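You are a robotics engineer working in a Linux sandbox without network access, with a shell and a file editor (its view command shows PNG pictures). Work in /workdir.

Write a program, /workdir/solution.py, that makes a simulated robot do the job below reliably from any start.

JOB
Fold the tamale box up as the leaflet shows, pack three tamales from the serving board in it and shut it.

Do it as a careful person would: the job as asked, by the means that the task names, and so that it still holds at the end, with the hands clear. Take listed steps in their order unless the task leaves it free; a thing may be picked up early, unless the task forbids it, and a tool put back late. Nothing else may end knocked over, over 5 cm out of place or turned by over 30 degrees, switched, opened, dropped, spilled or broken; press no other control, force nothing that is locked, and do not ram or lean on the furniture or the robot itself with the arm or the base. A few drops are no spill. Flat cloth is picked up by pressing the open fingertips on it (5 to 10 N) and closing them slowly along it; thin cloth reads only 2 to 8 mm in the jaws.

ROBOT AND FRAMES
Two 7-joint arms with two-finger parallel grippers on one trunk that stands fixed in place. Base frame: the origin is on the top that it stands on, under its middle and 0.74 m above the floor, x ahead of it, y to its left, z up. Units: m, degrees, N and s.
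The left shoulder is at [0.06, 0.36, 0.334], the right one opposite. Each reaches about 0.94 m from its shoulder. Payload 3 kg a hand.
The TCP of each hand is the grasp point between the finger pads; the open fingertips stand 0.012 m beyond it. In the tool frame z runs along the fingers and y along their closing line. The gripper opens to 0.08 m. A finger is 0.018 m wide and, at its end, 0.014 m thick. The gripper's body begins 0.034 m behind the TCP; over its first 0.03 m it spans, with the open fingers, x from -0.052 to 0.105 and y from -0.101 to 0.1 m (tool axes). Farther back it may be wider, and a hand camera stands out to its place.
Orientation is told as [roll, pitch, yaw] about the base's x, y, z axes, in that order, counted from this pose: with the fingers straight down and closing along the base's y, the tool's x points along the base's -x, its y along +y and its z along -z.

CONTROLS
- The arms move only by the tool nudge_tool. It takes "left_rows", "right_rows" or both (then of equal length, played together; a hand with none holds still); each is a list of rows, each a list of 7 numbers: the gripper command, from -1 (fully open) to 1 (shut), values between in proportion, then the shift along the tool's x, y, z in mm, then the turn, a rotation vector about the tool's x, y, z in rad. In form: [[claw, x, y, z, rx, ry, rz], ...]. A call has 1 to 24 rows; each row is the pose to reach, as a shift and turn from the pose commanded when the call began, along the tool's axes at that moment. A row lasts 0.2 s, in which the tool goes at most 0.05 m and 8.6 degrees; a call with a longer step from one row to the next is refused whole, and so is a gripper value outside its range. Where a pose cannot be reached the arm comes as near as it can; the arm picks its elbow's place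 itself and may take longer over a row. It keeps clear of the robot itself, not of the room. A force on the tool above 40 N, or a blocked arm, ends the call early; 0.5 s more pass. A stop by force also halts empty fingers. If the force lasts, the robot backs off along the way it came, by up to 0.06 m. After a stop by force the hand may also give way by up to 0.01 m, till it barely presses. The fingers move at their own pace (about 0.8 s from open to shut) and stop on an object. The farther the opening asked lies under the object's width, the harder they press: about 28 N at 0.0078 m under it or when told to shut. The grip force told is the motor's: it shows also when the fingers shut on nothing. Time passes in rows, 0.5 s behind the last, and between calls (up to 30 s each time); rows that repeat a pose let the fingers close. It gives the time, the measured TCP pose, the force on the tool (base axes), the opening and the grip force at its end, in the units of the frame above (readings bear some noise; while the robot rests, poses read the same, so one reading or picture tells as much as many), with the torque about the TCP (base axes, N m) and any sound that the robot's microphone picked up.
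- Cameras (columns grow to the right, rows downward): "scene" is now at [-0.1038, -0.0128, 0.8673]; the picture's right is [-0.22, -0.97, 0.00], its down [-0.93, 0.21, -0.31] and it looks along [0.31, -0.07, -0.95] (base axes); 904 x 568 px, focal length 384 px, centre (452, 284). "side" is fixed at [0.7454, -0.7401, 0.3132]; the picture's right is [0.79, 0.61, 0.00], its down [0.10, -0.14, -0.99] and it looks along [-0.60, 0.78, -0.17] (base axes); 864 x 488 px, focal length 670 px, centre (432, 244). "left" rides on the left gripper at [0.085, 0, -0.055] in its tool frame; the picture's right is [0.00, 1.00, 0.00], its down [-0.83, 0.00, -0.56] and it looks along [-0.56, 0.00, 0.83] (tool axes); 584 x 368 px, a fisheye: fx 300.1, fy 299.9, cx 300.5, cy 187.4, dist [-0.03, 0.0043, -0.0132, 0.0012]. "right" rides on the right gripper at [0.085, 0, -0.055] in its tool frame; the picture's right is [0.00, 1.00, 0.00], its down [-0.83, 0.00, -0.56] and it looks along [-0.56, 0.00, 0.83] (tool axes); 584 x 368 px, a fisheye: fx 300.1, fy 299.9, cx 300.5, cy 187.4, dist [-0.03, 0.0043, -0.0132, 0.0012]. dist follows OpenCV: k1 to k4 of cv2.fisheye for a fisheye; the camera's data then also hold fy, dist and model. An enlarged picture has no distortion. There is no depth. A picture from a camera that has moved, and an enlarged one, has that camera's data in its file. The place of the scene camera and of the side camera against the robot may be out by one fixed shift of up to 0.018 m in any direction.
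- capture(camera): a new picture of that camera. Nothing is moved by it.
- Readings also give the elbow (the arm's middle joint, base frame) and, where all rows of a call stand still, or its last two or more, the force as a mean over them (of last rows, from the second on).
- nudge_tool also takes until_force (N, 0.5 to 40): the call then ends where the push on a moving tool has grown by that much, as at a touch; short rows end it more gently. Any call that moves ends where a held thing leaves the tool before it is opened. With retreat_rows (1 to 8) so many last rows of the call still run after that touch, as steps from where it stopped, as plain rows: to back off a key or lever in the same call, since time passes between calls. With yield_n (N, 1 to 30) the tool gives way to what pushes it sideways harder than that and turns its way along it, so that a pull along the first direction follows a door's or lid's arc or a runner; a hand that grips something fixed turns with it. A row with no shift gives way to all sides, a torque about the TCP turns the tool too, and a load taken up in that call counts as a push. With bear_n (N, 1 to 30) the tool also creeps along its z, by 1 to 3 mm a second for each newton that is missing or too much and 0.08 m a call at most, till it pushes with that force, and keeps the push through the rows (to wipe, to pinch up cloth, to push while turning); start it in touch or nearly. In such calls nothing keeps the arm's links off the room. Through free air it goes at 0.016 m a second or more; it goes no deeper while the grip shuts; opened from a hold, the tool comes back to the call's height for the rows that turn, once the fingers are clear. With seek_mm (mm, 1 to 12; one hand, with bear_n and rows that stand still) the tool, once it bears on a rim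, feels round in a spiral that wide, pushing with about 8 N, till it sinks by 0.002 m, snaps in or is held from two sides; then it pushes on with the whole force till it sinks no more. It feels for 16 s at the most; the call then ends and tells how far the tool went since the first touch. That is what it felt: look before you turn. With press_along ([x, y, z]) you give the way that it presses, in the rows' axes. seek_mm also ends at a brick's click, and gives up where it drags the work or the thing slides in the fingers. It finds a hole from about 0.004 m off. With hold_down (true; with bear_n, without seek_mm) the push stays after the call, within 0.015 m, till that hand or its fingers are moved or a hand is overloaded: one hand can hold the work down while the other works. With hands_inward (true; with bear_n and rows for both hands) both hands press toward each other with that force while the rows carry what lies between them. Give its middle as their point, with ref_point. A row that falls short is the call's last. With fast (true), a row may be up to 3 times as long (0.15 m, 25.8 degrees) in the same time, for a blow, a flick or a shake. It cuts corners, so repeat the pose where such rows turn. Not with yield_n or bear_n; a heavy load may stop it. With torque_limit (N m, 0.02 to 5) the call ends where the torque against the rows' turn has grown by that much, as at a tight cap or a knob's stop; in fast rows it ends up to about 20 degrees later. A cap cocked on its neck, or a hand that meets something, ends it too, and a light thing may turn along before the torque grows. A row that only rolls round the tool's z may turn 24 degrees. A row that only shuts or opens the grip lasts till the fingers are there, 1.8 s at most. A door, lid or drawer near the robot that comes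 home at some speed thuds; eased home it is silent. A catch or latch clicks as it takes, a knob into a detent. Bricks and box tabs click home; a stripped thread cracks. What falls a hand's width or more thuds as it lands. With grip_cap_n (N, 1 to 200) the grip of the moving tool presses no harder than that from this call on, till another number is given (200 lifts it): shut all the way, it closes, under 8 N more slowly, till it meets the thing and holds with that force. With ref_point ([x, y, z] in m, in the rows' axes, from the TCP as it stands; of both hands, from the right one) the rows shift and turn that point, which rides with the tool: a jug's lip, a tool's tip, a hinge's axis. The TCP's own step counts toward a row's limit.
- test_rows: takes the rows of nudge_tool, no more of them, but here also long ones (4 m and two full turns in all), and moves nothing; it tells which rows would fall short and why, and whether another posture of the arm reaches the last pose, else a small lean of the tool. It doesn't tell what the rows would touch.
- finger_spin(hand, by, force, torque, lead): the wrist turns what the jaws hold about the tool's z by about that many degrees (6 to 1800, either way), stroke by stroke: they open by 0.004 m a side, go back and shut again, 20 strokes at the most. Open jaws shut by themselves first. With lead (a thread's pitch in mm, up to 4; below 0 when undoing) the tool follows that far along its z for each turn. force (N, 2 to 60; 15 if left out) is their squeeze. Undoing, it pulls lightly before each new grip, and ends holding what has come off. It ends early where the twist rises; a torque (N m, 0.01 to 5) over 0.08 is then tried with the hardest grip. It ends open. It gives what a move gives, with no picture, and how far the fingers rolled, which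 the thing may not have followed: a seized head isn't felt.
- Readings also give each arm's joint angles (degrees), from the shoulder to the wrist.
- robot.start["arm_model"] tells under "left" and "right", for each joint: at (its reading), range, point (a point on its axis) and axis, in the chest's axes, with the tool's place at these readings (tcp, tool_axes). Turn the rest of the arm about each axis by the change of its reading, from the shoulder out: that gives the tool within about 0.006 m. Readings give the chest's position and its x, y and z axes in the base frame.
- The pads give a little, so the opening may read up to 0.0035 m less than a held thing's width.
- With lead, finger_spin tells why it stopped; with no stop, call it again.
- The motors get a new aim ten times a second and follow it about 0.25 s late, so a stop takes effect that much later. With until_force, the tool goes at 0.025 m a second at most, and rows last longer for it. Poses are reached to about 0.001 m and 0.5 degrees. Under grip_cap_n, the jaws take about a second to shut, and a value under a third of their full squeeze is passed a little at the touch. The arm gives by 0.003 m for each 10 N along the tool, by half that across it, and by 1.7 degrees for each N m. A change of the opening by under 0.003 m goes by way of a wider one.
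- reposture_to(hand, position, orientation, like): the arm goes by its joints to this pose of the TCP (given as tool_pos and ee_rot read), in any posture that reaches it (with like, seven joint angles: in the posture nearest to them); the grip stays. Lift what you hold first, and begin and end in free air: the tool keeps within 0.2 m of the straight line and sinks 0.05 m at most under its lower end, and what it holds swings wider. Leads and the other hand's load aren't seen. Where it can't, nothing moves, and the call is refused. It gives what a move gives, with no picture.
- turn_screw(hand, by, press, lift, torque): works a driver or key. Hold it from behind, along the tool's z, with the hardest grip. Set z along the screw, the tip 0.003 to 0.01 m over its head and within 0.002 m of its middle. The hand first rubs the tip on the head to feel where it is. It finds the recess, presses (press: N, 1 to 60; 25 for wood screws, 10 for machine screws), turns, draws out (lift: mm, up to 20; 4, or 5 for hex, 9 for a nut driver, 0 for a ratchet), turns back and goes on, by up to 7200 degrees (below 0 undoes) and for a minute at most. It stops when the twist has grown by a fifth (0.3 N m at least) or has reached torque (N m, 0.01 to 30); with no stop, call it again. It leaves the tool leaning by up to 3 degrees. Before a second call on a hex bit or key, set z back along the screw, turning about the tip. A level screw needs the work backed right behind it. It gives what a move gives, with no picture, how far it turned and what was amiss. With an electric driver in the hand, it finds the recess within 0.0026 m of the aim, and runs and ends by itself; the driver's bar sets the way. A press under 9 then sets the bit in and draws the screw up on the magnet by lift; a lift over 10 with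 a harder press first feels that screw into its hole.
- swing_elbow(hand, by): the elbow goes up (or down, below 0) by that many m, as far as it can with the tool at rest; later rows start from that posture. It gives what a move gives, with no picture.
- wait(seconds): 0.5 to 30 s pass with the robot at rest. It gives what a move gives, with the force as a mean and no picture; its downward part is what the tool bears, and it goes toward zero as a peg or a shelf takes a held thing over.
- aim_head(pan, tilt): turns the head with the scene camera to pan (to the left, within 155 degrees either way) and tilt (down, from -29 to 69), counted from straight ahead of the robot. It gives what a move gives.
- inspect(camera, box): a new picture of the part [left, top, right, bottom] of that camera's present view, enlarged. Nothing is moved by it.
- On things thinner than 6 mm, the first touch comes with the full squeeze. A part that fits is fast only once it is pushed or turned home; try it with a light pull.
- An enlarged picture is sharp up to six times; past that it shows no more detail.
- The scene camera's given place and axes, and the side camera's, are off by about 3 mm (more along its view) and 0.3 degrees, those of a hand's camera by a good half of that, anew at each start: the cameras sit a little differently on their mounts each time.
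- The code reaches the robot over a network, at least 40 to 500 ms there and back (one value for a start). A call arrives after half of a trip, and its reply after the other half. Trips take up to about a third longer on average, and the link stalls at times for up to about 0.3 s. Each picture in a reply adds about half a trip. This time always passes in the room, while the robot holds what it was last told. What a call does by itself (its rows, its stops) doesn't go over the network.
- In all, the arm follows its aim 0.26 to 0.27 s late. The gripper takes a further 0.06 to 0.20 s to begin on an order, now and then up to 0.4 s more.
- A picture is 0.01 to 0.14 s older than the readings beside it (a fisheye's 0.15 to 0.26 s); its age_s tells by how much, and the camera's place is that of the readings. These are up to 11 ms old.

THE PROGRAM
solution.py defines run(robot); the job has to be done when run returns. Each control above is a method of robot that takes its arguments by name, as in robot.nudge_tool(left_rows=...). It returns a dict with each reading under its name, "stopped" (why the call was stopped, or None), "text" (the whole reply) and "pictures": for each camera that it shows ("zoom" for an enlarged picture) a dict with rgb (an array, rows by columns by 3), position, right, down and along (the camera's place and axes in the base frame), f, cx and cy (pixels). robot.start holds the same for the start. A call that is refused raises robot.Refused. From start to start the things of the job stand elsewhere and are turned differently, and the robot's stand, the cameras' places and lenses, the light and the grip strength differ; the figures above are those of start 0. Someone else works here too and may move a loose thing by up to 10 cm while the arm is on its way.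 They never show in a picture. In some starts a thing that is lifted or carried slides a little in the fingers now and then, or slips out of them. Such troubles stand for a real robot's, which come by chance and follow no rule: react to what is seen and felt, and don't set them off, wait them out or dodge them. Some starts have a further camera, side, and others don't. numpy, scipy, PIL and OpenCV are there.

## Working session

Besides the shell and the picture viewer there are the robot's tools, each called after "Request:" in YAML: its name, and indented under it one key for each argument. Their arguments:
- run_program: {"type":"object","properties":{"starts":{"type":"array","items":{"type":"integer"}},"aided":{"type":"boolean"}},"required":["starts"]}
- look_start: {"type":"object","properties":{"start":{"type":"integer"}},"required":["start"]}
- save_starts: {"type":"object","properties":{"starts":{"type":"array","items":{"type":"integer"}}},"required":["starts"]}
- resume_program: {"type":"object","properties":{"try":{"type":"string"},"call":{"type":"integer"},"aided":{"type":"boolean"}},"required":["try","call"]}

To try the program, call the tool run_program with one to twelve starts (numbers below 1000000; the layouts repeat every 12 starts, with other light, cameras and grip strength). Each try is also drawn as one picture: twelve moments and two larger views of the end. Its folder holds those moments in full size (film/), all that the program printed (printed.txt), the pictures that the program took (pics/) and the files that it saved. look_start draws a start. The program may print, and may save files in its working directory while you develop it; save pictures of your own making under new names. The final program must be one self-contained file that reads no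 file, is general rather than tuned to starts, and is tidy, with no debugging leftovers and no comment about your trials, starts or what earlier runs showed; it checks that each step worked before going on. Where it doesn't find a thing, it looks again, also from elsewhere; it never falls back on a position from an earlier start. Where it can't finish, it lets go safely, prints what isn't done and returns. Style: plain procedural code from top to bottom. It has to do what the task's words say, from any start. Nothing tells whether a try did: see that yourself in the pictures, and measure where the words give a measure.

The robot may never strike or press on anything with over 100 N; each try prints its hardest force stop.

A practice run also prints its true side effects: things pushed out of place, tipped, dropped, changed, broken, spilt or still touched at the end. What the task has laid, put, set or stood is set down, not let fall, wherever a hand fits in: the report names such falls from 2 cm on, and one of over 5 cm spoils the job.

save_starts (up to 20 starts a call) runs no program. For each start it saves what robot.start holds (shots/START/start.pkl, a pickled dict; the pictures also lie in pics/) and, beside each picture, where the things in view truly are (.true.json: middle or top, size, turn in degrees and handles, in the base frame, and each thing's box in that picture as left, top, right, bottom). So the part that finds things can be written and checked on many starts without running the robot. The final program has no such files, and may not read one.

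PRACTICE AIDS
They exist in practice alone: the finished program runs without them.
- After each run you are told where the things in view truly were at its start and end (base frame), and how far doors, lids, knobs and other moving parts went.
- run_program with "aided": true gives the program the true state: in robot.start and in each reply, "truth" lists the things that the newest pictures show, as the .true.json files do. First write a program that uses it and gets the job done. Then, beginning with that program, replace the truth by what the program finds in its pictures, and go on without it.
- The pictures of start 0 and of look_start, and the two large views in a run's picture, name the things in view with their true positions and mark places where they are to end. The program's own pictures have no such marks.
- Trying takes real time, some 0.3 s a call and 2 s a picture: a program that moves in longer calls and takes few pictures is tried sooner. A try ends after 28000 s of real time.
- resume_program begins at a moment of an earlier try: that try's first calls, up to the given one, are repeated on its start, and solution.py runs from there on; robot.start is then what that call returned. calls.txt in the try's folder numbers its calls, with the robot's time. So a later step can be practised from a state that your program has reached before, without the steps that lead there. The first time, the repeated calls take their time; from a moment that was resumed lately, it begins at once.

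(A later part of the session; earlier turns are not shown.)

Request:
run_program:
  starts: [2,0,4,19]
  aided: true

```text
start 2: the program ran to its end; ended at 938 s after 398 calls; force stops 0; side effects: tamale box flap is still touched; picture: runs/081_start2/film.png
truly, at the start (base frame, m): tamale box middle [0.138, -0.144, 0.002], turned 171.0 degrees; tamale middle [0.178, 0.195, 0.022], turned -175.0 degrees; tamale box inside top [0.137, -0.145, 0.003], turned 171.0 degrees; tamale middle [0.014, 0.195, 0.022], turned 175.0 degrees; tamale middle [0.096, 0.195, 0.022], turned -180.0 degrees; door lever middle [0.722, 0.612, 0.281], turned to -0.0 degrees (shut 0.0, open 40.0); box leaflet middle [0.411, -0.19, 0.133], turned -90.0 degrees
truly, at the end (base frame, m): tamale box middle [0.246, 0.089, 0.002], turned -177.0 degrees; tamale middle [0.302, 0.088, 0.013], turned -177.0 degrees; tamale box inside top [0.246, 0.087, 0.003], turned -177.0 degrees; tamale middle [0.194, 0.086, 0.013], turned -177.0 degrees; tamale middle [0.248, 0.085, 0.013], turned -177.0 degrees; tamale box left lid wing middle [0.327, 0.083, 0.078], turned to 95.3 degrees (shut 90.0, open 0.0); tamale box lid flap middle [0.244, 0.137, 0.148], turned to -15.5 degrees (shut 90.0, open 0.0); tamale box left front ear middle [0.301, 0.162, 0.028], turned to 89.6 degrees (shut 90.0, open 0.0); tamale box wall top middle [0.243, 0.16, 0.055], turned to 87.4 degrees (shut 90.0, open 0.0); tamale box left side middle [0.333, 0.092, 0.028], turned to 89.1 degrees (shut 90.0, open 0.0); tamale box lid middle [0.247, 0.066, 0.093], turned to 62.9 degrees (shut 90.0, open 0.0); tamale box inner wall middle [0.243, 0.156, 0.029], turned to 91.8 degrees (shut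 90.0, open 0.0); tamale box front wall middle [0.243, 0.163, 0.028], turned to 89.5 degrees (shut 90.0, open 0.0); tamale box left back ear middle [0.307, 0.02, 0.028], turned to 89.1 degrees (shut 90.0, open 0.0); tamale box right front ear middle [0.186, 0.157, 0.029], turned to 89.6 degrees (shut 90.0, open 0.0); tamale box right lid wing middle [0.167, 0.076, 0.078], turned to 94.7 degrees (shut 90.0, open 0.0)
truly, parts that move: door lever turns from 0 (shut) to 40 (open) degrees: -0 at the start, -0 to -0 on the way, -0 at the end; tamale box left lid wing turns from 90 (shut) to 0 (open) degrees: 0 at the start, 0 to 172 on the way, 95.3 at the end; tamale box left back ear turns from 90 (shut) to 0 (open) degrees: 0 at the start, 0 to 171 on the way, 89.1 at the end; tamale box inner wall turns from 90 (shut) to 0 (open) degrees: -0 at the start, -6.9 to 96.7 on the way, 91.8 at the end; tamale box left front ear turns from 90 (shut) to 0 (open) degrees: -0 at the start, -0 to 130.7 on the way, 89.6 at the end; tamale box wall top turns from 90 (shut) to 0 (open) degrees: -0 at the start, -0.2 to 98 on the way, 87.4 at the end; tamale box front wall turns from 90 (shut) to 0 (open) degrees: -0 at the start, -5.4 to 90.5 on the way, 89.5 at the end; tamale box left side turns from 90 (shut) to 0 (open) degrees: -0 at the start, -0 to 116 on the way, 89.1 at the end
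ck90 t=886 L=[15.1 63.1 175.5] e=[0.1 -0.3 0.0] f=[0.5 1.0 -0.5] q4,5=163,-2  | back=90 Fwg=96 lid=8 lidflap=59 Nwg=95 box=[244.0 -43.0 -2.0]
lid40 t=891 L=[14.3 19.8 128.4] e=[-0.7 -0.3 -0.3] f=[0.1 1.4 1.7] q4,5=157,47  | back=90 Fbe=90 Fwg=96 lid=40 lidflap=59 Nwg=95 box=[246.0 -43.0 -3.0]
astride t=899 L=[15.6 46.3 64.7] e=[0.6 -0.6 -0.7] f=[0.5 1.4 0.7] q4,5=162,34  | back=90 Fbe=90 Fwg=96 lid=36 Nbe=92 Nwg=95 box=[244.0 -81.0 -9.0]
ready t=904 F=[89.6 -90.8 97.4] e=[-0.7 -0.4 -0.5] f=[0.3 -1.8 -0.8] q4,5=163,-42  | back=90 Fbe=90 Fwg=96 lid=32 lidflap=67 Nbe=92 Nwg=95 box=[243.0 -82.0 -9.0]
tuck75 t=906 L=[15.6 48.6 66.7] e=[0.6 1.7 1.3] f=[-0.7 8.6 8.1] q4,5=162,33 F=[90.6 -78.3 85.8] e=[0.2 -0.7 0.2] f=[0.9 -4.0 -0.5] q4,5=161,-43  | back=90 Fbe=90 Fwg=96 lid=28 lidflap=91 Nbe=92 Nwg=95 box=[243.0 -82.0 -9.0]
tuck90 t=908 L=[15.5 48.7 67.8] e=[0.5 1.9 2.3] f=[-1.0 9.1 10.2] q4,5=163,33 F=[90.4 -70.5 83.3] e=[0.0 -0.7 -0.1] f=[0.6 -4.9 -1.3] q4,5=160,-43  | back=90 Fbe=90 Fwg=96 lid=25 lidflap=103 Nbe=92 Nwg=95 box=[242.0 -84.0 -9.0]
tuck106 t=910 L=[15.7 49.7 67.8] e=[0.7 2.9 2.3] f=[-0.5 12.6 10.9] q4,5=163,33 F=[91.7 -64.1 83.1] e=[1.4 -1.9 0.7] f=[1.7 -11.9 3.6] q4,5=160,-42  | back=88 Fbe=90 Fwg=98 lid=26 lidflap=106 Nbe=92 Nwg=95 box=[244.0 -86.0 -7.0]
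lid67 t=912 L=[16.2 48.3 68.8] e=[1.2 2.6 5.8] f=[-1.7 13.8 14.1] q4,5=161,38 F=[91.3 -67.3 72.4] e=[0.9 -1.8 0.2] f=[1.5 -12.4 2.4] q4,5=160,-44  | back=87 Fbe=90 Fwg=103 lid=32 lidflap=110 Nbe=92 Nwg=95 box=[245.0 -88.0 -6.0]
lid72 t=914 L=[16.8 47.4 68.4] e=[1.8 2.7 7.9] f=[-4.0 13.8 22.3] q4,5=160,41 F=[91.1 -70.2 60.5] e=[0.7 -2.3 -0.2] f=[2.1 -12.4 -0.9] q4,5=159,-45  | back=84 Fbe=90 Fwg=106 lid=40 lidflap=114 Nbe=92 box=[246.0 -89.0 -5.0]
lid76 t=916 L=[17.3 46.2 67.7] e=[2.3 2.2 9.3] f=[-2.3 20.1 23.9] q4,5=159,44 F=[90.8 -71.8 51.1] e=[0.5 -2.6 -0.2] f=[1.4 -17.5 -1.4] q4,5=159,-47  | back=81 Fbe=90 Fwg=109 lid=48 lidflap=117 Nbe=92 box=[248.0 -90.0 -4.0]
away t=919 F=[90.0 -112.1 113.7] e=[-0.3 -0.0 1.3] f=[-0.2 -1.0 -0.8] q4,5=164,-41  | back=82 Fbe=90 Fwg=96 lid=58 lidflap=-8 Nbe=92 Nwg=95 box=[248.0 -91.0 -3.0]
lid91 t=924 L=[17.8 40.3 58.6] e=[2.8 -2.6 8.2] f=[-1.8 2.3 20.9] q4,5=154,31  | back=86 Fbe=89 Fwg=95 lid=74 lidflap=-59 Nbe=89 Nwg=95 box=[248.0 -90.0 -3.0]
aside t=934 L=[84.1 235.3 269.8] e=[0.3 0.2 -0.2] f=[-0.5 -0.0 -0.2] q4,5=151,-19  | Fbe=89 Fwg=95 lid=63 lidflap=-16 Nwg=95 box=[246.0 -89.0 -3.0]
LOCATE Fbe=89 Fwg=95 lid=63 lidflap=-16 Nwg=95 box=[246.0 -89.0 -3.0]

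start 0: the program ran to its end; ended at 427 s after 201 calls; force stops 9, the hardest at 41 N; side effects: tamale box right side is still touched; tamale box roll is still touched; picture: runs/081_start0/film.png
truly, at the start (base frame, m): tamale box middle [0.153, 0.098, 0.002], turned -8.0 degrees; tamale middle [0.072, -0.195, 0.022], turned 5.0 degrees; tamale box inside top [0.153, 0.1, 0.003], turned -8.0 degrees; tamale middle [0.154, -0.195, 0.022], turned 0.0 degrees; tamale middle [0.236, -0.195, 0.022], turned -5.0 degrees; tamale box right side middle [0.265, 0.083, 0.002], turned to -0.0 degrees (shut 90.0, open 0.0); tamale box right back ear middle [0.278, 0.182, 0.002], turned to 0.0 degrees (shut 90.0, open 0.0)
truly, at the end (base frame, m): tamale box middle [0.227, 0.132, 0.002], turned 16.0 degrees; tamale middle [0.072, -0.195, 0.022], turned 5.0 degrees; tamale box inside top [0.227, 0.133, 0.003], turned 16.0 degrees; tamale middle [0.154, -0.195, 0.022], turned 0.0 degrees; tamale middle [0.236, -0.195, 0.022], turned -5.0 degrees; tamale box left front ear middle [0.192, 0.047, 0.028], turned to 89.6 degrees (shut 90.0, open 0.0); tamale box front wall middle [0.248, 0.06, 0.028], turned to 89.5 degrees (shut 90.0, open 0.0); tamale box inner wall middle [0.246, 0.067, 0.029], turned to 91.4 degrees (shut 90.0, open 0.0); tamale box right side middle [0.31, 0.156, 0.028], turned to 90.0 degrees (shut 90.0, open 0.0); tamale box right back ear middle [0.282, 0.252, 0.028], turned to 0.1 degrees (shut 90.0, open 0.0); tamale box wall top middle [0.247, 0.064, 0.055], turned to 87.8 degrees (shut 90.0, open 0.0); tamale box left side middle [0.144, 0.107, 0.028], turned to 89.1 degrees (shut 90.0, open 0.0); tamale box right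 front ear middle [0.302, 0.08, 0.028], turned to 89.6 degrees (shut 90.0, open 0.0); tamale box back wall middle [0.199, 0.228, 0.002], turned to -0.0 degrees (shut 90.0, open 0.0); tamale box right lid wing middle [0.269, 0.352, 0.002], turned to 0.6 degrees (shut 90.0, open 0.0); tamale box lid middle [0.172, 0.32, 0.002], turned to -0.0 degrees (shut 90.0, open 0.0)
truly, parts that move: tamale box right side turns from 90 (shut) to 0 (open) degrees: -0 at the start, -0 to 115.6 on the way, 90 at the end; tamale box right back ear turns from 90 (shut) to 0 (open) degrees: 0 at the start, 0 to 0.1 on the way, 0.1 at the end; tamale box right lid wing turns from 90 (shut) to 0 (open) degrees: 0 at the start, 0 to 0.7 on the way, 0.6 at the end; tamale box lid flap turns from 90 (shut) to 0 (open) degrees: 0 at the start, 0 to 0 on the way, -0 at the end; tamale box right front ear turns from 90 (shut) to 0 (open) degrees: -0 at the start, -0 to 127.3 on the way, 89.6 at the end; tamale box inner wall turns from 90 (shut) to 0 (open) degrees: -0 at the start, -6.9 to 108.3 on the way, 91.4 at the end; tamale box wall top turns from 90 (shut) to 0 (open) degrees: -0 at the start, -0 to 98 on the way, 87.8 at the end; tamale box front wall turns from 90 (shut) to 0 (open) degrees: -0 at the start, -2.8 to 90.5 on the way, 89.5 at the end
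0]
down t=405 F=[-44.9 -68.5 21.3] e=[0.1 3.0 9.3] f=[-4.2 -1.1 24.7] q4,5=147,-43  | front=89 inner=77 Nbe=-12 Nfe=90 Ns=89 Ffe=90 Fs=90 top=87 box=[228.0 131.0 17.0]
down t=406 F=[-44.9 -68.4 21.3] e=[0.1 3.1 11.3] f=[-4.7 -2.0 27.3] q4,5=147,-43  | front=89 inner=78 Nbe=-12 Nfe=90 Ns=89 Ffe=90 Fs=90 top=86 box=[228.0 131.0 17.0]
down t=408 F=[-44.8 -68.3 21.2] e=[0.2 3.2 13.2] f=[-5.8 -4.2 35.7] q4,5=146,-43  | front=90 inner=80 Nbe=-12 Nfe=90 Ns=89 Ffe=90 Fs=90 top=84 box=[228.0 131.0 17.0]
down t=410 F=[-45.0 -68.3 21.1] e=[0.0 0.0 0.0] f=[-1.5 -0.6 1.5] q4,5=147,-43 in row 3 (right hand): the force on the tool passed its limit at 41 N (the reading | front=89 inner=86 Nbe=-12 Nfe=90 Ns=89 Ffe=90 Fs=90 top=81 box=[228.0 132.0 17.0]
CLICKS 0
open t=411 F=[-45.0 -67.9 21.3] e=[-0.0 0.3 0.2] f=[-0.2 1.2 1.1] q4,5=146,-43  | front=88 inner=75 Nbe=-12 Nfe=89 Ns=89 Ffe=90 Fs=90 top=81 box=[228.0 131.0 17.0]
shut t=414 F=[-44.7 -70.7 20.9] e=[0.3 0.8 0.9] f=[-0.1 1.8 2.4] q4,5=146,-42  | front=90 inner=96 Nbe=-12 Nfe=90 Ns=88 Ffe=90 Fs=90 top=74 box=[228.0 130.0 17.0]
down t=416 F=[-44.6 -70.5 20.6] e=[0.4 1.0 2.6] f=[-2.9 0.3 9.0] q4,5=146,-42  | front=90 inner=100 Nbe=-12 Nfe=90 Ns=88 Ffe=90 Fs=90 top=72 box=[228.0 131.0 17.0]
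down t=418 F=[-44.6 -71.7 20.2] e=[0.4 -0.2 4.2] f=[-1.2 -1.9 12.8] q4,5=146,-42  | front=90 inner=108 Nfe=90 Ns=88 Ffe=90 Fs=90 top=72 box=[228.0 132.0 17.0]
down t=420 F=[-44.6 -71.6 20.1] e=[0.4 -0.1 6.1] f=[-1.7 -3.3 18.3] q4,5=146,-42  | front=90 inner=108 Nfe=90 Ns=88 Ffe=90 Fs=90 top=72 box=[228.0 132.0 16.0]
down t=422 F=[-44.5 -71.6 20.0] e=[0.5 -0.1 8.0] f=[-2.5 -4.8 23.8] q4,5=146,-42  | front=90 inner=107 Nfe=90 Ns=88 Ffe=90 Fs=90 top=73 box=[228.0 132.0 16.0]
down t=423 F=[-44.6 -71.3 19.4] e=[0.4 0.2 9.4] f=[-3.4 -6.2 28.5] q4,5=146,-43  | front=90 inner=102 Nfe=90 Ns=89 Ffe=90 Fs=90 top=79 box=[228.0 132.0 16.0]
down t=425 F=[-44.5 -71.2 19.0] e=[0.5 0.3 11.0] f=[-6.4 -6.4 34.2] q4,5=146,-43  | front=90 inner=101 Nfe=90 Ns=89 Ffe=90 Fs=90 top=80 box=[228.0 132.0 16.0]
CLICKS 2
open t=426 F=[-44.4 -72.1 12.0] e=[0.0 0.0 0.0] f=[-4.9 -4.7 26.7] q4,5=146,-43 in row 1 (right hand): the force on the tool passed its limit at 40 N (the reading | front=90 inner=91 Nfe=90 Ns=89 Ffe=90 Fs=90 top=88 box=[227.0 132.0 16.0]
    L q [-22, 18, 36, 163, -82, 10, 20] elbow [230, 378, 613]
    F q [63, 23, 2, 146, -43, 9, 92] elbow [147, -180, 593]
   SNAP front=90 inner=91 Nfe=90 Ns=89 Ffe=90 Fs=90 top=88 box=[227.0 132.0 16.0]
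ABORTED

start 4: the program ran to its end; ended at 779 s after 389 calls; force stops 2, the hardest at 40 N; side effects: none; picture: runs/081_start4/film.png
truly, at the start (base frame, m): tamale box middle [0.163, -0.103, 0.002], turned 171.0 degrees; tamale middle [0.064, 0.195, 0.022], turned 175.0 degrees; tamale box inside top [0.162, -0.105, 0.003], turned 171.0 degrees; tamale middle [0.228, 0.195, 0.022], turned -175.0 degrees; tamale middle [0.146, 0.195, 0.022], turned -180.0 degrees; box leaflet middle [0.442, -0.232, 0.133], turned -108.0 degrees; door lever middle [0.772, 0.612, 0.281], turned to -0.0 degrees (shut 0.0, open 40.0); tamale box left front ear middle [0.289, -0.021, 0.002], turned to -0.0 degrees (shut 90.0, open 0.0); tamale box left side middle [0.274, -0.12, 0.002], turned to -0.0 degrees (shut 90.0, open 0.0)
truly, at the end (base frame, m): tamale box middle [0.249, 0.084, 0.002], turned -180.0 degrees; tamale middle [0.305, 0.084, 0.013], turned -178.0 degrees; tamale box inside top [0.249, 0.082, 0.003], turned -180.0 degrees; tamale middle [0.191, 0.08, 0.013], turned -179.0 degrees; tamale middle [0.248, 0.083, 0.013], turned -179.0 degrees; tamale box left front ear middle [0.306, 0.155, 0.029], turned to 89.6 degrees (shut 90.0, open 0.0); tamale box wall top middle [0.249, 0.155, 0.055], turned to 82.4 degrees (shut 90.0, open 0.0); tamale box left side middle [0.336, 0.084, 0.028], turned to 88.8 degrees (shut 90.0, open 0.0); tamale box inner wall middle [0.249, 0.151, 0.029], turned to 96.8 degrees (shut 90.0, open 0.0); tamale box front wall middle [0.249, 0.158, 0.028], turned to 89.5 degrees (shut 90.0, open 0.0); tamale box left lid wing middle [0.331, 0.0, 0.113], turned to 92.8 degrees (shut 90.0, open 0.0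); tamale box right front ear middle [0.191, 0.154, 0.029], turned to 89.6 degrees (shut 90.0, open 0.0); tamale box left back ear middle [0.308, 0.013, 0.029], turned to 89.7 degrees (shut 90.0, open 0.0); tamale box lid middle [0.25, -0.021, 0.111], turned to 43.5 degrees (shut 90.0, open 0.0); tamale box lid flap middle [0.25, -0.021, 0.201], turned to -14.4 degrees (shut 90.0, open 0.0); tamale box right side middle [0.162, 0.083, 0.028], turned to 88.8 degrees (shut 90.0, open 0.0)
truly, parts that move: door lever turns from 0 (shut) to 40 (open) degrees: -0 at the start, -0 to -0 on the way, -0 at the end; tamale box left front ear turns from 90 (shut) to 0 (open) degrees: -0 at the start, -0 to 128.4 on the way, 89.6 at the end; tamale box left side turns from 90 (shut) to 0 (open) degrees: -0 at the start, -0 to 115.4 on the way, 88.8 at the end; tamale box left lid wing turns from 90 (shut) to 0 (open) degrees: 0 at the start, 0 to 172 on the way, 92.8 at the end; tamale box left back ear turns from 90 (shut) to 0 (open) degrees: 0 at the start, 0 to 171.3 on the way, 89.7 at the end; tamale box inner wall turns from 90 (shut) to 0 (open) degrees: -0 at the start, -6.7 to 108.6 on the way, 96.8 at the end; tamale box wall top turns from 90 (shut) to 0 (open) degrees: -0 at the start, -0 to 98.9 on the way, 82.4 at the end; tamale box front wall turns from 90 (shut) to 0 (open) degrees: -0 at the start, -4.3 to 91 on the way, 89.5 at the end
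 Fbe=89 Fwg=94 lidflap=58 Nwg=94 box=[245.0 -42.0 -2.0]
back90 t=739 L=[16.3 62.4 176.6] e=[1.3 -1.0 1.1] f=[0.5 0.5 -0.2] q4,5=163,0  | back=90 Fwg=94 lid=9 lidflap=58 Nwg=94 box=[245.0 -42.0 -2.0]
lid40 t=744 L=[14.6 20.5 128.8] e=[-0.4 0.5 0.2] f=[0.2 -0.3 1.7] q4,5=156,47  | back=90 Fbe=90 Fwg=94 lid=40 lidflap=58 Nwg=94 box=[247.0 -42.0 -2.0]
astride t=751 L=[15.9 47.9 64.7] e=[0.9 1.0 -0.7] f=[-0.4 1.3 0.8] q4,5=162,35  | back=90 Fbe=90 Fwg=94 lid=36 Nbe=90 Nwg=94 box=[247.0 -80.0 -6.0]
ready t=753 F=[91.0 -90.7 98.6] e=[0.7 -0.2 0.6] f=[0.6 -1.8 -0.2] q4,5=162,-42  | back=90 Fbe=90 Fwg=94 lid=34 lidflap=61 Nbe=90 Nwg=94 box=[247.0 -80.0 -6.0]
tuck75 t=755 L=[15.9 49.5 66.9] e=[0.9 2.7 1.5] f=[-0.2 6.9 6.3] q4,5=162,34 F=[91.4 -77.8 85.9] e=[1.0 -0.2 0.3] f=[0.4 -3.9 -0.6] q4,5=161,-42  | back=90 Fbe=90 Fwg=94 lid=30 lidflap=90 Nbe=90 Nwg=94 box=[247.0 -82.0 -6.0]
tuck90 t=757 L=[15.6 49.6 67.5] e=[0.6 2.7 2.1] f=[-0.8 8.1 8.0] q4,5=162,34 F=[90.7 -71.3 83.6] e=[0.4 -1.5 0.2] f=[1.5 -4.1 -0.7] q4,5=160,-42  | back=90 Fbe=90 Fwg=95 lid=27 lidflap=99 Nbe=90 Nwg=94 box=[246.0 -83.0 -6.0]
tuck106 t=758 L=[15.2 50.0 68.0] e=[0.2 3.1 2.6] f=[-1.2 10.0 9.4] q4,5=162,34 F=[91.1 -64.1 82.6] e=[0.7 -1.9 0.2] f=[1.4 -7.7 0.8] q4,5=160,-42  | back=90 Fbe=90 Fwg=96 lid=25 lidflap=107 Nbe=90 Nwg=94 box=[246.0 -84.0 -6.0]
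lid67 t=760 L=[15.8 47.8 68.7] e=[0.8 2.2 5.7] f=[-1.7 14.1 14.0] q4,5=161,38 F=[91.9 -68.5 73.1] e=[1.6 -3.0 0.9] f=[1.6 -13.1 2.1] q4,5=159,-43  | back=88 Fbe=90 Fwg=96 lid=32 lidflap=109 Nbe=90 box=[247.0 -85.0 -5.0]
lid72 t=762 L=[16.9 47.2 68.5] e=[1.9 2.6 8.0] f=[-5.1 17.3 20.3] q4,5=160,42 F=[91.9 -71.6 61.6] e=[1.6 -3.7 1.0] f=[1.9 -16.2 0.1] q4,5=159,-45  | back=86 Fbe=90 Fwg=98 lid=40 lidflap=112 Nbe=90 box=[248.0 -86.0 -4.0]
lid76 t=764 L=[17.8 45.8 67.8] e=[2.8 1.8 9.4] f=[-1.9 17.0 22.5] q4,5=158,45 F=[92.7 -72.8 51.0] e=[2.3 -3.6 -0.3] f=[3.8 -15.7 -1.7] q4,5=159,-46  | back=82 Fbe=90 Fwg=102 lid=50 lidflap=116 Nbe=90 box=[250.0 -89.0 -2.0]
away t=766 F=[90.8 -113.2 112.5] e=[0.5 -1.1 0.2] f=[0.5 -2.5 0.4] q4,5=164,-40  | back=84 Fbe=90 Fwg=94 lid=56 Nbe=90 Nwg=94 box=[250.0 -89.0 -2.0]
lid91 t=769 L=[17.6 41.1 55.9] e=[2.6 -1.8 5.5] f=[1.3 -2.0 13.2] q4,5=154,29  | back=87 Fbe=89 Fwg=93 lid=82 lidflap=-74 Nbe=89 box=[250.0 -87.0 -1.0]
aside t=777 L=[81.1 235.1 269.8] e=[-0.7 0.1 -0.2] f=[-1.1 0.4 1.0] q4,5=152,-19  | Fbe=90 Fwg=93 lid=44 lidflap=-14 box=[249.0 -84.0 0.0]
LOCATE Fbe=90 Fwg=93 lid=44 lidflap=-14 box=[249.0 -84.0 0.0]

start 19: the program ran to its end; ended at 306 s after 150 calls; force stops 3, the hardest at 40 N; side effects: tamale box front is still touched; tamale box inner is still touched; tamale box left side is still touched; picture: runs/081_start19/film.png
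truly, at the start (base frame, m): tamale box middle [0.139, -0.133, 0.002], turned 174.0 degrees; tamale middle [0.146, 0.195, 0.022], turned -180.0 degrees; tamale box inside top [0.139, -0.135, 0.003], turned 174.0 degrees; tamale middle [0.228, 0.195, 0.022], turned -175.0 degrees; tamale middle [0.064, 0.195, 0.022], turned 175.0 degrees; box leaflet middle [0.466, -0.182, 0.133], turned -87.0 degrees; door lever middle [0.772, 0.612, 0.281], turned to -0.0 degrees (shut 0.0, open 40.0); tamale box left side middle [0.252, -0.144, 0.002], turned to -0.0 degrees (shut 90.0, open 0.0); tamale box left front ear middle [0.261, -0.045, 0.002], turned to -0.0 degrees (shut 90.0, open 0.0)
truly, at the end (base frame, m): tamale box middle [0.227, -0.131, 0.002], turned 164.0 degrees; tamale middle [0.146, 0.195, 0.022], turned -180.0 degrees; tamale box inside top [0.227, -0.133, 0.003], turned 164.0 degrees; tamale middle [0.228, 0.195, 0.022], turned -175.0 degrees; tamale middle [0.064, 0.195, 0.022], turned 175.0 degrees; tamale box right front ear middle [0.191, -0.047, 0.029], turned to 89.6 degrees (shut 90.0, open 0.0); tamale box inner wall middle [0.246, -0.066, 0.03], turned to 107.8 degrees (shut 90.0, open 0.0); tamale box front wall middle [0.248, -0.06, 0.028], turned to 89.9 degrees (shut 90.0, open 0.0); tamale box left side middle [0.311, -0.155, 0.028], turned to 89.2 degrees (shut 90.0, open 0.0); tamale box wall top middle [0.247, -0.063, 0.056], turned to 72.4 degrees (shut 90.0, open 0.0); tamale box left back ear middle [0.283, -0.251, 0.028], turned to -0.1 degrees (shut 90.0, open 0.0); tamale box right side middle [0.143, -0.107, 0.028], turned to 88.4 degrees (shut 90.0, open 0.0); tamale box left front ear middle [0.302, -0.079, 0.028], turned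 to 89.6 degrees (shut 90.0, open 0.0); tamale box back wall middle [0.199, -0.228, 0.002], turned to -0.3 degrees (shut 90.0, open 0.0); tamale box left lid wing middle [0.27, -0.351, 0.002], turned to 0.6 degrees (shut 90.0, open 0.0); box leaflet middle [0.472, -0.182, 0.133], turned -87.0 degrees
truly, parts that move: door lever turns from 0 (shut) to 40 (open) degrees: -0 at the start, -0 to -0 on the way, -0 at the end; tamale box left side turns from 90 (shut) to 0 (open) degrees: -0 at the start, -0 to 116.8 on the way, 89.2 at the end; tamale box left front ear turns from 90 (shut) to 0 (open) degrees: -0 at the start, -0 to 129.5 on the way, 89.6 at the end; tamale box left lid wing turns from 90 (shut) to 0 (open) degrees: 0 at the start, 0 to 0.6 on the way, 0.6 at the end; tamale box left back ear turns from 90 (shut) to 0 (open) degrees: 0 at the start, -0.1 to 0 on the way, -0.1 at the end; tamale box inner wall turns from 90 (shut) to 0 (open) degrees: -0 at the start, -7.1 to 107.8 on the way, 107.8 at the end; tamale box wall top turns from 90 (shut) to 0 (open) degrees: -0 at the start, -0 to 98.2 on the way, 72.4 at the end; tamale box front wall turns from 90 (shut) to 0 (open) degrees: -0 at the start, -5 to 90.5 on the way, 89.9 at the end
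 -0.9 -2.4] q4,5=149,-35  | back=2 front=43 inner=2 Ffe=87 Fs=90 Nfe=68 Ns=71 top=44 box=[226.0 131.0 16.0] tilt=2
lift t=279 F=[-15.1 -75.7 90.4] e=[-0.1 -0.2 -0.1] f=[0.0 -3.2 -2.7] q4,5=145,-34  | back=2 front=84 inner=-7 Ffe=89 Fs=90 Nfe=87 Ns=68 top=13 box=[225.0 133.0 15.0] tilt=2
round t=283 F=[-14.9 -174.5 49.8] e=[0.1 -0.5 -0.2] f=[0.9 -0.2 1.2] q4,5=156,-44  | front=38 Ffe=86 Fs=90 Nfe=63 top=35 box=[226.0 132.0 16.0]
r-100,52 t=288 F=[-14.7 -115.1 52.7] e=[0.3 -1.2 2.1] f=[-1.1 -5.9 8.2] q4,5=151,-44  | front=55 inner=2 Ffe=87 Fs=90 Nfe=72 Ns=66 top=53 box=[226.0 132.0 16.0]
r-74,62 t=290 F=[-29.0 -94.2 58.9] e=[0.8 -0.6 1.0] f=[1.5 -2.0 1.3] q4,5=152,-53  | front=82 inner=2 Ffe=89 Fs=89 Nfe=88 Ns=66 top=40 box=[223.0 134.0 14.0]
r-54,68 t=292 F=[-43.0 -81.2 61.2] e=[1.2 -0.2 0.4] f=[2.8 -3.5 1.5] q4,5=151,-68  | front=90 inner=2 Ffe=90 Fs=89 Nfe=104 Ns=68 top=44 box=[221.0 135.0 13.0]
r-36,66 t=294 F=[-44.8 -65.9 59.1] e=[-0.8 -0.9 0.8] f=[0.2 -4.9 2.2] q4,5=151,-58  | front=90 inner=6 Ffe=90 Fs=89 Nfe=112 Ns=76 top=62 box=[220.0 139.0 11.0]
r-24,58 t=296 F=[-44.8 -57.6 51.1] e=[-0.9 0.2 2.1] f=[0.2 -5.5 8.7] q4,5=149,-57  | front=90 inner=8 Ffe=90 Fs=90 Nfe=110 Ns=90 top=85 box=[219.0 140.0 11.0]
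r-22,44 t=298 F=[-44.3 -56.1 40.4] e=[-0.2 0.6 3.7] f=[1.0 -0.8 7.5] q4,5=149,-50  | front=90 inner=21 Ffe=90 Fs=90 Nfe=90 Ns=90 top=98 box=[220.0 138.0 11.0]
r-26,32 t=299 F=[-44.5 -57.6 29.0] e=[-0.0 1.1 1.6] f=[0.3 1.8 3.3] q4,5=147,-48  | front=90 inner=32 Ffe=90 Fs=90 Nbe=-9 Nfe=90 Ns=90 top=98 box=[227.0 132.0 16.0]
r-32,22 t=301 F=[-45.4 -60.5 21.9] e=[-0.6 1.0 2.0] f=[0.9 1.0 3.6] q4,5=146,-46  | front=90 inner=48 Ffe=90 Fs=90 Nbe=-9 Nfe=90 Ns=90 top=98 box=[227.0 132.0 16.0]
r-42,18 t=303 F=[-45.6 -64.4 21.2] e=[-0.6 2.1 3.2] f=[0.3 3.1 5.7] q4,5=146,-43  | front=90 inner=60 Ffe=90 Fs=90 Nbe=-9 Nfe=90 Ns=90 top=98 box=[227.0 132.0 16.0]
r-53,18 t=305 F=[-44.9 -69.6 22.1] e=[0.1 1.9 4.1] f=[-0.1 2.5 8.8] q4,5=147,-43  | front=90 inner=98 Ffe=90 Fs=90 Nbe=-9 Nfe=90 Ns=88 top=73 box=[227.0 131.0 16.0]
shut t=306 F=[-45.3 -71.8 21.5] e=[0.0 0.0 0.0] f=[-1.0 0.2 10.5] q4,5=147,-43 in row 3 (right hand): the force on the tool passed its limit at 40 N (the reading | front=90 inner=108 Ffe=90 Fs=89 Nfe=90 Ns=88 top=72 box=[227.0 131.0 16.0]
    L q [-23, 17, 36, 164, -80, 10, 18] elbow [227, 377, 614]
    F q [61, 21, 4, 147, -43, 8, 91] elbow [147, -188, 596]
   SNAP front=90 inner=108 Ffe=90 Fs=89 Nfe=90 Ns=88 top=72 box=[227.0 131.0 16.0]
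ABORTED
```

```bash
cd /workdir; for s in 0 2 4; do echo == $s; grep -A16 -m1 '^r-32,22' runs/081_start$s/printed.txt | sed -e 's/q4,5=[^ ]* //' -e 's/Ffe=90 Fs=90//' -e 's/Nfe=[0-9]* Ns=[0-9]*//' | cut -c1-170; done; grep -h "FOOT\|MOVED" runs/081_start*/printed.txt | sed 's/.*MOVED/MOVED/' | cut -c1-80
```

```text
== 0
r-32,22 t=394 F=[-45.2 -60.5 21.6] e=[-0.5 0.9 1.7] f=[0.8 0.7 4.3]  | front=90 inner=48 Nbe=-12   top=98 box=[227.0 132.0 17.0]
r-42,18 t=396 F=[-45.7 -64.3 20.9] e=[-0.7 2.2 2.9] f=[1.0 3.7 4.6]  | front=90 inner=60 Nbe=-12   top=98 box=[227.0 132.0 16.0]
r-53,18 t=398 F=[-45.0 -68.3 21.3] e=[0.0 3.2 3.3] f=[1.7 4.9 6.4]  | front=89 inner=72 Nbe=-12   top=91 box=[228.0 130.0 17.0]
shut t=400 F=[-45.0 -68.4 21.3] e=[0.0 3.1 3.3] f=[1.7 3.4 6.8]  | front=89 inner=73 Nbe=-12   top=90 box=[228.0 130.0 17.0]
down t=402 F=[-45.0 -68.5 21.3] e=[-0.0 3.0 5.3] f=[1.2 3.2 12.3]  | front=89 inner=74 Nbe=-12   top=89 box=[228.0 130.0 17.0]
down t=403 F=[-44.9 -68.6 21.3] e=[0.1 2.9 7.3] f=[0.5 1.4 17.8]  | front=89 inner=75 Nbe=-12   top=88 box=[228.0 130.0 17.0]
down t=405 F=[-44.9 -68.5 21.3] e=[0.1 3.0 9.3] f=[-4.2 -1.1 24.7]  | front=89 inner=77 Nbe=-12   top=87 box=[228.0 131.0 17.0]
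down t=406 F=[-44.9 -68.4 21.3] e=[0.1 3.1 11.3] f=[-4.7 -2.0 27.3]  | front=89 inner=78 Nbe=-12   top=86 box=[228.0 131.0 17.0]
down t=408 F=[-44.8 -68.3 21.2] e=[0.2 3.2 13.2] f=[-5.8 -4.2 35.7]  | front=90 inner=80 Nbe=-12   top=84 box=[228.0 131.0 17.0]
down t=410 F=[-45.0 -68.3 21.1] e=[0.0 0.0 0.0] f=[-1.5 -0.6 1.5] in row 3 (right hand): the force on the tool passed its limit at 41 N (the reading | front=89 inner=86 N
CLICKS 0
open t=411 F=[-45.0 -67.9 21.3] e=[-0.0 0.3 0.2] f=[-0.2 1.2 1.1]  | front=88 inner=75 Nbe=-12   top=81 box=[228.0 131.0 17.0]
shut t=414 F=[-44.7 -70.7 20.9] e=[0.3 0.8 0.9] f=[-0.1 1.8 2.4]  | front=90 inner=96 Nbe=-12   top=74 box=[228.0 130.0 17.0]
down t=416 F=[-44.6 -70.5 20.6] e=[0.4 1.0 2.6] f=[-2.9 0.3 9.0]  | front=90 inner=100 Nbe=-12   top=72 box=[228.0 131.0 17.0]
down t=418 F=[-44.6 -71.7 20.2] e=[0.4 -0.2 4.2] f=[-1.2 -1.9 12.8]  | front=90 inner=108   top=72 box=[228.0 132.0 17.0]
down t=420 F=[-44.6 -71.6 20.1] e=[0.4 -0.1 6.1] f=[-1.7 -3.3 18.3]  | front=90 inner=108   top=72 box=[228.0 132.0 16.0]
down t=422 F=[-44.5 -71.6 20.0] e=[0.5 -0.1 8.0] f=[-2.5 -4.8 23.8]  | front=90 inner=107   top=73 box=[228.0 132.0 16.0]
== 2
r-32,22 t=372 F=[-44.8 -60.5 21.6] e=[-0.1 1.0 1.7] f=[0.1 0.1 3.1]  | front=90 inner=48   top=97 box=[227.0 131.0 16.0]
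r-42,18 t=374 F=[-44.9 -64.6 20.5] e=[0.1 1.9 2.5] f=[1.5 2.7 4.5]  | front=90 inner=62   top=97 box=[227.0 132.0 16.0]
r-53,18 t=376 F=[-44.2 -69.0 21.5] e=[0.8 2.5 3.5] f=[0.2 3.7 6.1]  | front=89 inner=80   top=85 box=[228.0 130.0 17.0]
shut t=378 F=[-44.2 -69.4 21.6] e=[0.8 2.1 3.6] f=[0.0 3.4 6.7]  | front=90 inner=85   top=81 box=[228.0 130.0 17.0]
down t=380 F=[-44.2 -69.4 21.6] e=[0.8 2.1 5.6] f=[0.5 1.2 12.7]  | front=90 inner=88   top=79 box=[228.0 130.0 17.0]
down t=382 F=[-44.1 -69.4 21.6] e=[0.9 2.1 7.6] f=[-1.3 -0.9 21.3]  | front=90 inner=91   top=77 box=[228.0 130.0 17.0]
down t=384 F=[-44.0 -69.4 21.5] e=[1.0 2.1 9.5] f=[-3.1 -5.0 28.2]  | front=90 inner=92   top=76 box=[228.0 130.0 17.0]
down t=386 F=[-44.1 -69.4 21.5] e=[0.9 2.1 11.5] f=[-3.0 -6.8 34.0]  | front=90 inner=93   top=75 box=[228.0 130.0 17.0]
down t=387 F=[-43.8 -69.0 20.0] e=[1.2 2.5 12.0] f=[-3.3 -6.8 36.5]  | front=90 inner=94   top=75 box=[228.0 130.0 17.0]
down t=389 F=[-43.9 -69.3 18.7] e=[1.1 2.2 12.7] f=[-0.6 -5.7 36.8]  | front=90 inner=95   top=74 box=[228.0 131.0 17.0]
down t=391 F=[-43.5 -69.4 16.8] e=[1.5 2.1 12.8] f=[-0.0 -6.4 35.4]  | front=90 inner=97   top=73 box=[228.0 131.0 17.0]
CLICKS 0
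open t=393 F=[-44.8 -69.1 11.4] e=[0.2 2.4 7.4] f=[-0.8 -3.3 24.6]  | front=90 inner=89   top=90 box=[227.0 132.0 16.0]
shut t=397 F=[-44.8 -71.3 19.7] e=[0.2 0.2 -0.3] f=[-1.0 -0.4 -2.4]  | front=90 inner=90 Ffe=90 Fs=91  top=91 box=[226.0 131.0 16.0] tilt=3
down t=399 F=[-44.7 -71.2 18.9] e=[0.3 0.3 0.9] f=[-1.0 -0.1 -1.6]  | front=90 inner=90 Ffe=90 Fs=91  top=91 box=[226.0 132.0 16.0] tilt=3
down t=401 F=[-44.8 -71.0 17.5] e=[0.2 0.5 1.5] f=[-0.3 0.1 0.1]  | front=90 inner=90 Ffe=90 Fs=91  top=91 box=[226.0 132.0 16.0] tilt=2
down t=403 F=[-45.2 -71.0 16.1] e=[-0.2 0.5 2.1] f=[-0.1 0.1 2.8]  | front=90 inner=90 Ffe=90 Fs=91  top=91 box=[226.0 132.0 16.0] tilt=2
== 4
r-32,22 t=308 F=[-45.5 -60.4 20.5] e=[-0.8 1.0 0.6] f=[0.3 1.6 3.3]  | front=90 inner=50  Nbe=-10  top=98 box=[226.0 132.0 16.0]
r-42,18 t=309 F=[-45.7 -64.3 19.9] e=[-0.7 2.2 1.9] f=[1.5 3.8 4.6]  | front=90 inner=61  Nbe=-10  top=97 box=[226.0 132.0 16.0]
r-53,18 t=311 F=[-45.3 -67.5 20.2] e=[-0.3 4.0 2.2] f=[2.3 6.5 6.2]  | front=89 inner=72  Nbe=-10  top=91 box=[226.0 130.0 17.0]
shut t=313 F=[-45.4 -67.7 20.3] e=[-0.4 3.8 2.3] f=[1.9 6.3 6.4]  | front=89 inner=73  Nbe=-10  top=90 box=[226.0 130.0 17.0]
down t=314 F=[-45.4 -67.8 20.3] e=[-0.4 3.7 4.3] f=[0.9 3.1 12.4]  | front=89 inner=74  Nbe=-10  top=89 box=[226.0 130.0 17.0]
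down t=316 F=[-45.3 -67.9 20.3] e=[-0.3 3.6 6.3] f=[0.1 2.1 15.1]  | front=89 inner=74  Nbe=-10  top=89 box=[226.0 130.0 17.0]
down t=317 F=[-45.4 -68.0 20.3] e=[-0.4 3.5 8.3] f=[0.1 2.7 22.8]  | front=89 inner=75  Nbe=-10  top=88 box=[226.0 130.0 17.0]
down t=319 F=[-45.4 -68.0 20.2] e=[-0.4 3.5 10.2] f=[-0.9 1.7 25.9]  | front=89 inner=76  Nbe=-10  top=88 box=[227.0 130.0 17.0]
down t=320 F=[-45.1 -68.1 20.1] e=[-0.1 3.4 12.1] f=[-1.4 0.7 31.6]  | front=89 inner=76  Nbe=-10  top=88 box=[227.0 130.0 17.0]
down t=322 F=[-44.9 -67.9 18.3] e=[0.1 3.6 12.3] f=[-7.0 0.5 32.8]  | front=89 inner=77  Nbe=-10  top=87 box=[227.0 130.0 17.0]
down t=323 F=[-44.5 -67.7 16.9] e=[0.5 3.8 12.9] f=[-7.8 -1.5 33.0]  | front=89 inner=79  Nbe=-10  top=86 box=[227.0 130.0 17.0]
CLICKS 0
open t=326 F=[-44.9 -67.5 17.9] e=[0.1 4.0 13.9] f=[-0.0 0.7 0.3]  | front=88 inner=85  Nbe=-10  top=74 box=[226.0 132.0 16.0]
shut t=330 F=[-44.6 -71.3 19.9] e=[0.4 0.2 -0.1] f=[-0.3 0.3 -2.0]  | front=90 inner=109 Ffe=90 Fs=91  top=72 box=[226.0 132.0 16.0] tilt=2
down t=331 F=[-44.5 -71.2 19.3] e=[0.5 0.3 1.3] f=[-0.5 0.4 -0.9]  | front=90 inner=108 Ffe=90 Fs=91  top=72 box=[226.0 132.0 16.0] tilt=2
down t=332 F=[-44.2 -71.2 17.5] e=[0.8 0.3 1.5] f=[-1.0 0.4 1.1]  | front=90 inner=108 Ffe=90 Fs=91  top=72 box=[226.0 132.0 16.0] tilt=1
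down t=334 F=[-44.9 -70.6 15.4] e=[0.1 0.9 1.4] f=[0.1 -1.1 1.8]  | front=90 inner=108   top=72 box=[226.0 132.0 16.0]
FOOT 362.9738195386696
MOVED box leaflet [6.0 0.0 0.0] box=[139.0 133.0 6.0]
FOOT 314.5
MOVED box leaflet [42.0 -1.0 0.0] box=[138.0 144.0 9.0]
FOOT 331.43614386648585
MOVED box leaflet [35.0 -12.0 0.0] box=[163.0 103.0 9.0]
```

```bash
cd /workdir; awk '/^r-100/{exit} {print}' runs/081_start19/printed.txt | sed -e 's/q4,5=[^ ]* //' -e 's/ e=\[[^]]*\]//g' | cut -c1-170 | grep -v "^aside\|^pre \|^press\|^land\|^bear"
```

```text
FOOT 362.9738195386696
near t=16 F=[214.5 34.1 16.6] f=[0.1 -0.2 0.3]  | box=[139.0 133.0 6.0]
shove t=19 F=[242.4 28.8 18.9] f=[-1.4 0.2 2.5]  | MOVED box leaflet [6.0 0.0 0.0] box=[139.0 133.0 6.0]
shoved t=22 F=[150.4 -109.0 240.8] f=[0.8 1.0 1.4]  | box=[139.0 133.0 6.0]
LOCATE box=[139.0 133.0 6.0]
slide t=54 F=[55.1 -84.9 3.2] f=[-3.2 1.0 8.9]  | box=[164.0 119.0 9.0]
LOCATE box=[164.0 119.0 9.0]
push t=78 L=[147.1 5.3 0.8] f=[10.6 1.2 -0.5]  | box=[163.0 119.0 9.0]
push t=80 L=[145.7 5.7 1.2] f=[13.5 1.2 -0.3]  | box=[162.0 119.0 9.0]
arc t=84 L=[117.8 4.9 45.8] f=[9.5 4.9 13.1]  | Fs=62 box=[161.0 119.0 9.0]
drop t=87 L=[149.8 5.0 5.9] f=[-0.3 -0.2 -0.7]  | Fs=28 box=[161.0 120.0 9.0]
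up t=92 L=[96.7 4.8 31.7] f=[4.1 0.9 -0.8]  | Fs=86 box=[161.0 120.0 9.0]
back t=95 L=[136.5 5.7 76.4] f=[-0.5 0.6 0.6]  | Fs=43 box=[161.0 120.0 9.0]
LOCATE Fs=43 box=[163.0 119.0 9.0]
   STOP pinch in row 7 (right hand): the force on the tool passed its limit at 40 N (the readings are from 7
pinch t=117 L=[84.6 -45.5 23.0] f=[-7.8 0.8 25.6]  | Fs=88 box=[161.0 117.0 9.0]
lean t=120 L=[78.0 -45.7 20.5] f=[-6.6 0.3 23.2]  | Fs=117 box=[164.0 118.0 9.0]
carry t=123 L=[78.7 -46.1 20.4] f=[-5.5 0.9 17.2]  | Fs=117 box=[229.0 133.0 11.0]
release t=127 L=[60.6 -45.2 76.6] f=[0.1 0.5 0.2]  | Fs=66 box=[210.0 132.0 9.0]
LOCATE Fs=66 box=[210.0 132.0 9.0]
come t=139 F=[-154.2 -14.4 30.3] f=[0.1 -0.2 -0.2]  | Fs=66 box=[210.0 132.0 9.0]
push t=157 F=[-148.9 -14.8 2.5] f=[-11.9 1.1 4.5]  | Fs=64 box=[209.0 132.0 9.0]
push t=158 F=[-148.5 -15.0 2.5] f=[-13.4 0.4 5.0]  | Fs=64 box=[210.0 132.0 9.0]
arc t=163 F=[-116.0 -14.2 42.3] f=[-4.7 0.4 2.0]  | Fs=63 Ns=66 box=[212.0 132.0 9.0]
drop t=166 F=[-151.3 -14.5 6.7] f=[0.8 0.7 -0.1]  | Fs=63 Ns=31 box=[211.0 132.0 9.0]
up t=172 F=[-81.3 -15.5 29.6] f=[-4.5 0.2 0.9]  | Fs=63 Ns=116 box=[211.0 132.0 9.0]
over t=176 F=[-58.5 -15.1 24.3] f=[-11.0 -3.2 10.3]  | Fs=63 Nbe=-30 Nfe=-30 Ns=148 box=[211.0 132.0 9.0]
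back t=180 F=[-121.9 -15.5 78.0] f=[1.2 0.2 -0.1]  | Fs=63 Nbe=-12 Nfe=-12 Ns=79 box=[211.0 132.0 9.0]
LOCATE Fs=63 Nbe=-12 Nfe=-12 Ns=79 box=[210.0 132.0 9.0]
pinch t=202 L=[82.6 47.9 23.3] f=[0.2 0.2 0.0]  | Fs=99 Nbe=-12 Ns=78 box=[210.0 131.0 9.0]
carry t=205 L=[85.9 48.4 23.2] f=[-0.0 0.3 0.3]  | Fs=90 Nbe=-12 Ns=78 box=[199.0 88.0 -3.0]
ear60 t=215 F=[23.9 -93.2 24.2] f=[0.7 0.3 -0.6]  | Ffe=74 Fs=90 Nfe=-12 Ns=78 box=[199.0 89.0 -4.0]
earmax t=217 F=[22.2 -57.1 30.0] f=[0.1 -0.5 -0.5]  | Ffe=130 Fs=90 Nfe=-12 Ns=78 box=[199.0 88.0 -3.0]
earoff t=220 F=[41.7 -110.6 80.5] f=[-0.3 -0.5 0.2]  | Ffe=66 Fs=90 Nfe=-12 Ns=78 box=[199.0 88.0 -3.0]
carry t=224 L=[83.0 47.6 24.1] f=[0.1 0.2 3.0]  | front=-4 Ffe=66 Fs=94 Nfe=-12 top=2 box=[225.0 148.0 16.0] tilt=1
ear60 t=232 F=[-23.6 -90.6 34.3] f=[0.5 -0.5 -0.1]  | front=-4 Ffe=66 Fs=94 Nfe=79 Ns=79 top=2 box=[227.0 148.0 16.0] tilt=1
earmax t=235 F=[-21.0 -54.5 39.7] f=[0.3 -0.4 0.5]  | front=-5 Ffe=66 Fs=94 Nfe=124 Ns=77 top=2 box=[226.0 148.0 16.0] tilt=1
earoff t=238 F=[-41.6 -106.7 92.6] f=[-0.5 -0.5 -0.1]  | front=-5 Ffe=65 Fs=94 Nfe=63 Ns=77 top=2 box=[226.0 148.0 16.0] tilt=1
carry t=242 L=[86.5 48.5 23.0] f=[-0.1 -0.3 0.9]  | Ffe=65 Fs=90 Nfe=63 box=[226.0 132.0 16.0]
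push t=258 F=[-15.8 -197.2 0.3] f=[-2.4 -6.1 2.0]  | Ffe=65 Fs=90 Nfe=63 box=[227.0 132.0 16.0]
arc t=262 F=[-15.9 -183.2 44.0] f=[-2.0 -4.1 -0.3]  | front=8 inner=14 Ffe=65 Fs=89 Nfe=63 top=20 box=[227.0 133.0 16.0]
B t=265 F=[-14.3 -145.1 56.1] f=[-1.3 -1.9 2.6]  | inner=13 Ffe=65 Fs=90 Nfe=63 Ns=77 top=74 box=[227.0 133.0 16.0]
drop t=269 F=[-15.2 -151.0 13.9] f=[0.1 0.2 -0.2]  | Ffe=65 Fs=90 Nfe=63 Ns=77 top=35 box=[227.0 133.0 16.0]
pinch t=273 F=[-14.7 -127.4 38.9] f=[-0.9 -1.7 0.1]  | front=7 inner=10 Ffe=65 Fs=89 Nfe=63 Ns=77 top=72 box=[226.0 132.0 16.0]
0.0026
lift t=276 F=[-14.4 -112.8 74.4] f=[-0.1 -0.9 -2.4]  | back=2 front=43 inner=2 Ffe=87 Fs=90 Nfe=68 Ns=71 top=44 box=[226.0 131.0 16.0] tilt=2
lift t=279 F=[-15.1 -75.7 90.4] f=[0.0 -3.2 -2.7]  | back=2 front=84 inner=-7 Ffe=89 Fs=90 Nfe=87 Ns=68 top=13 box=[225.0 133.0 15.0] tilt=2
round t=283 F=[-14.9 -174.5 49.8] f=[0.9 -0.2 1.2]  | front=38 Ffe=86 Fs=90 Nfe=63 top=35 box=[226.0 132.0 16.0]
```

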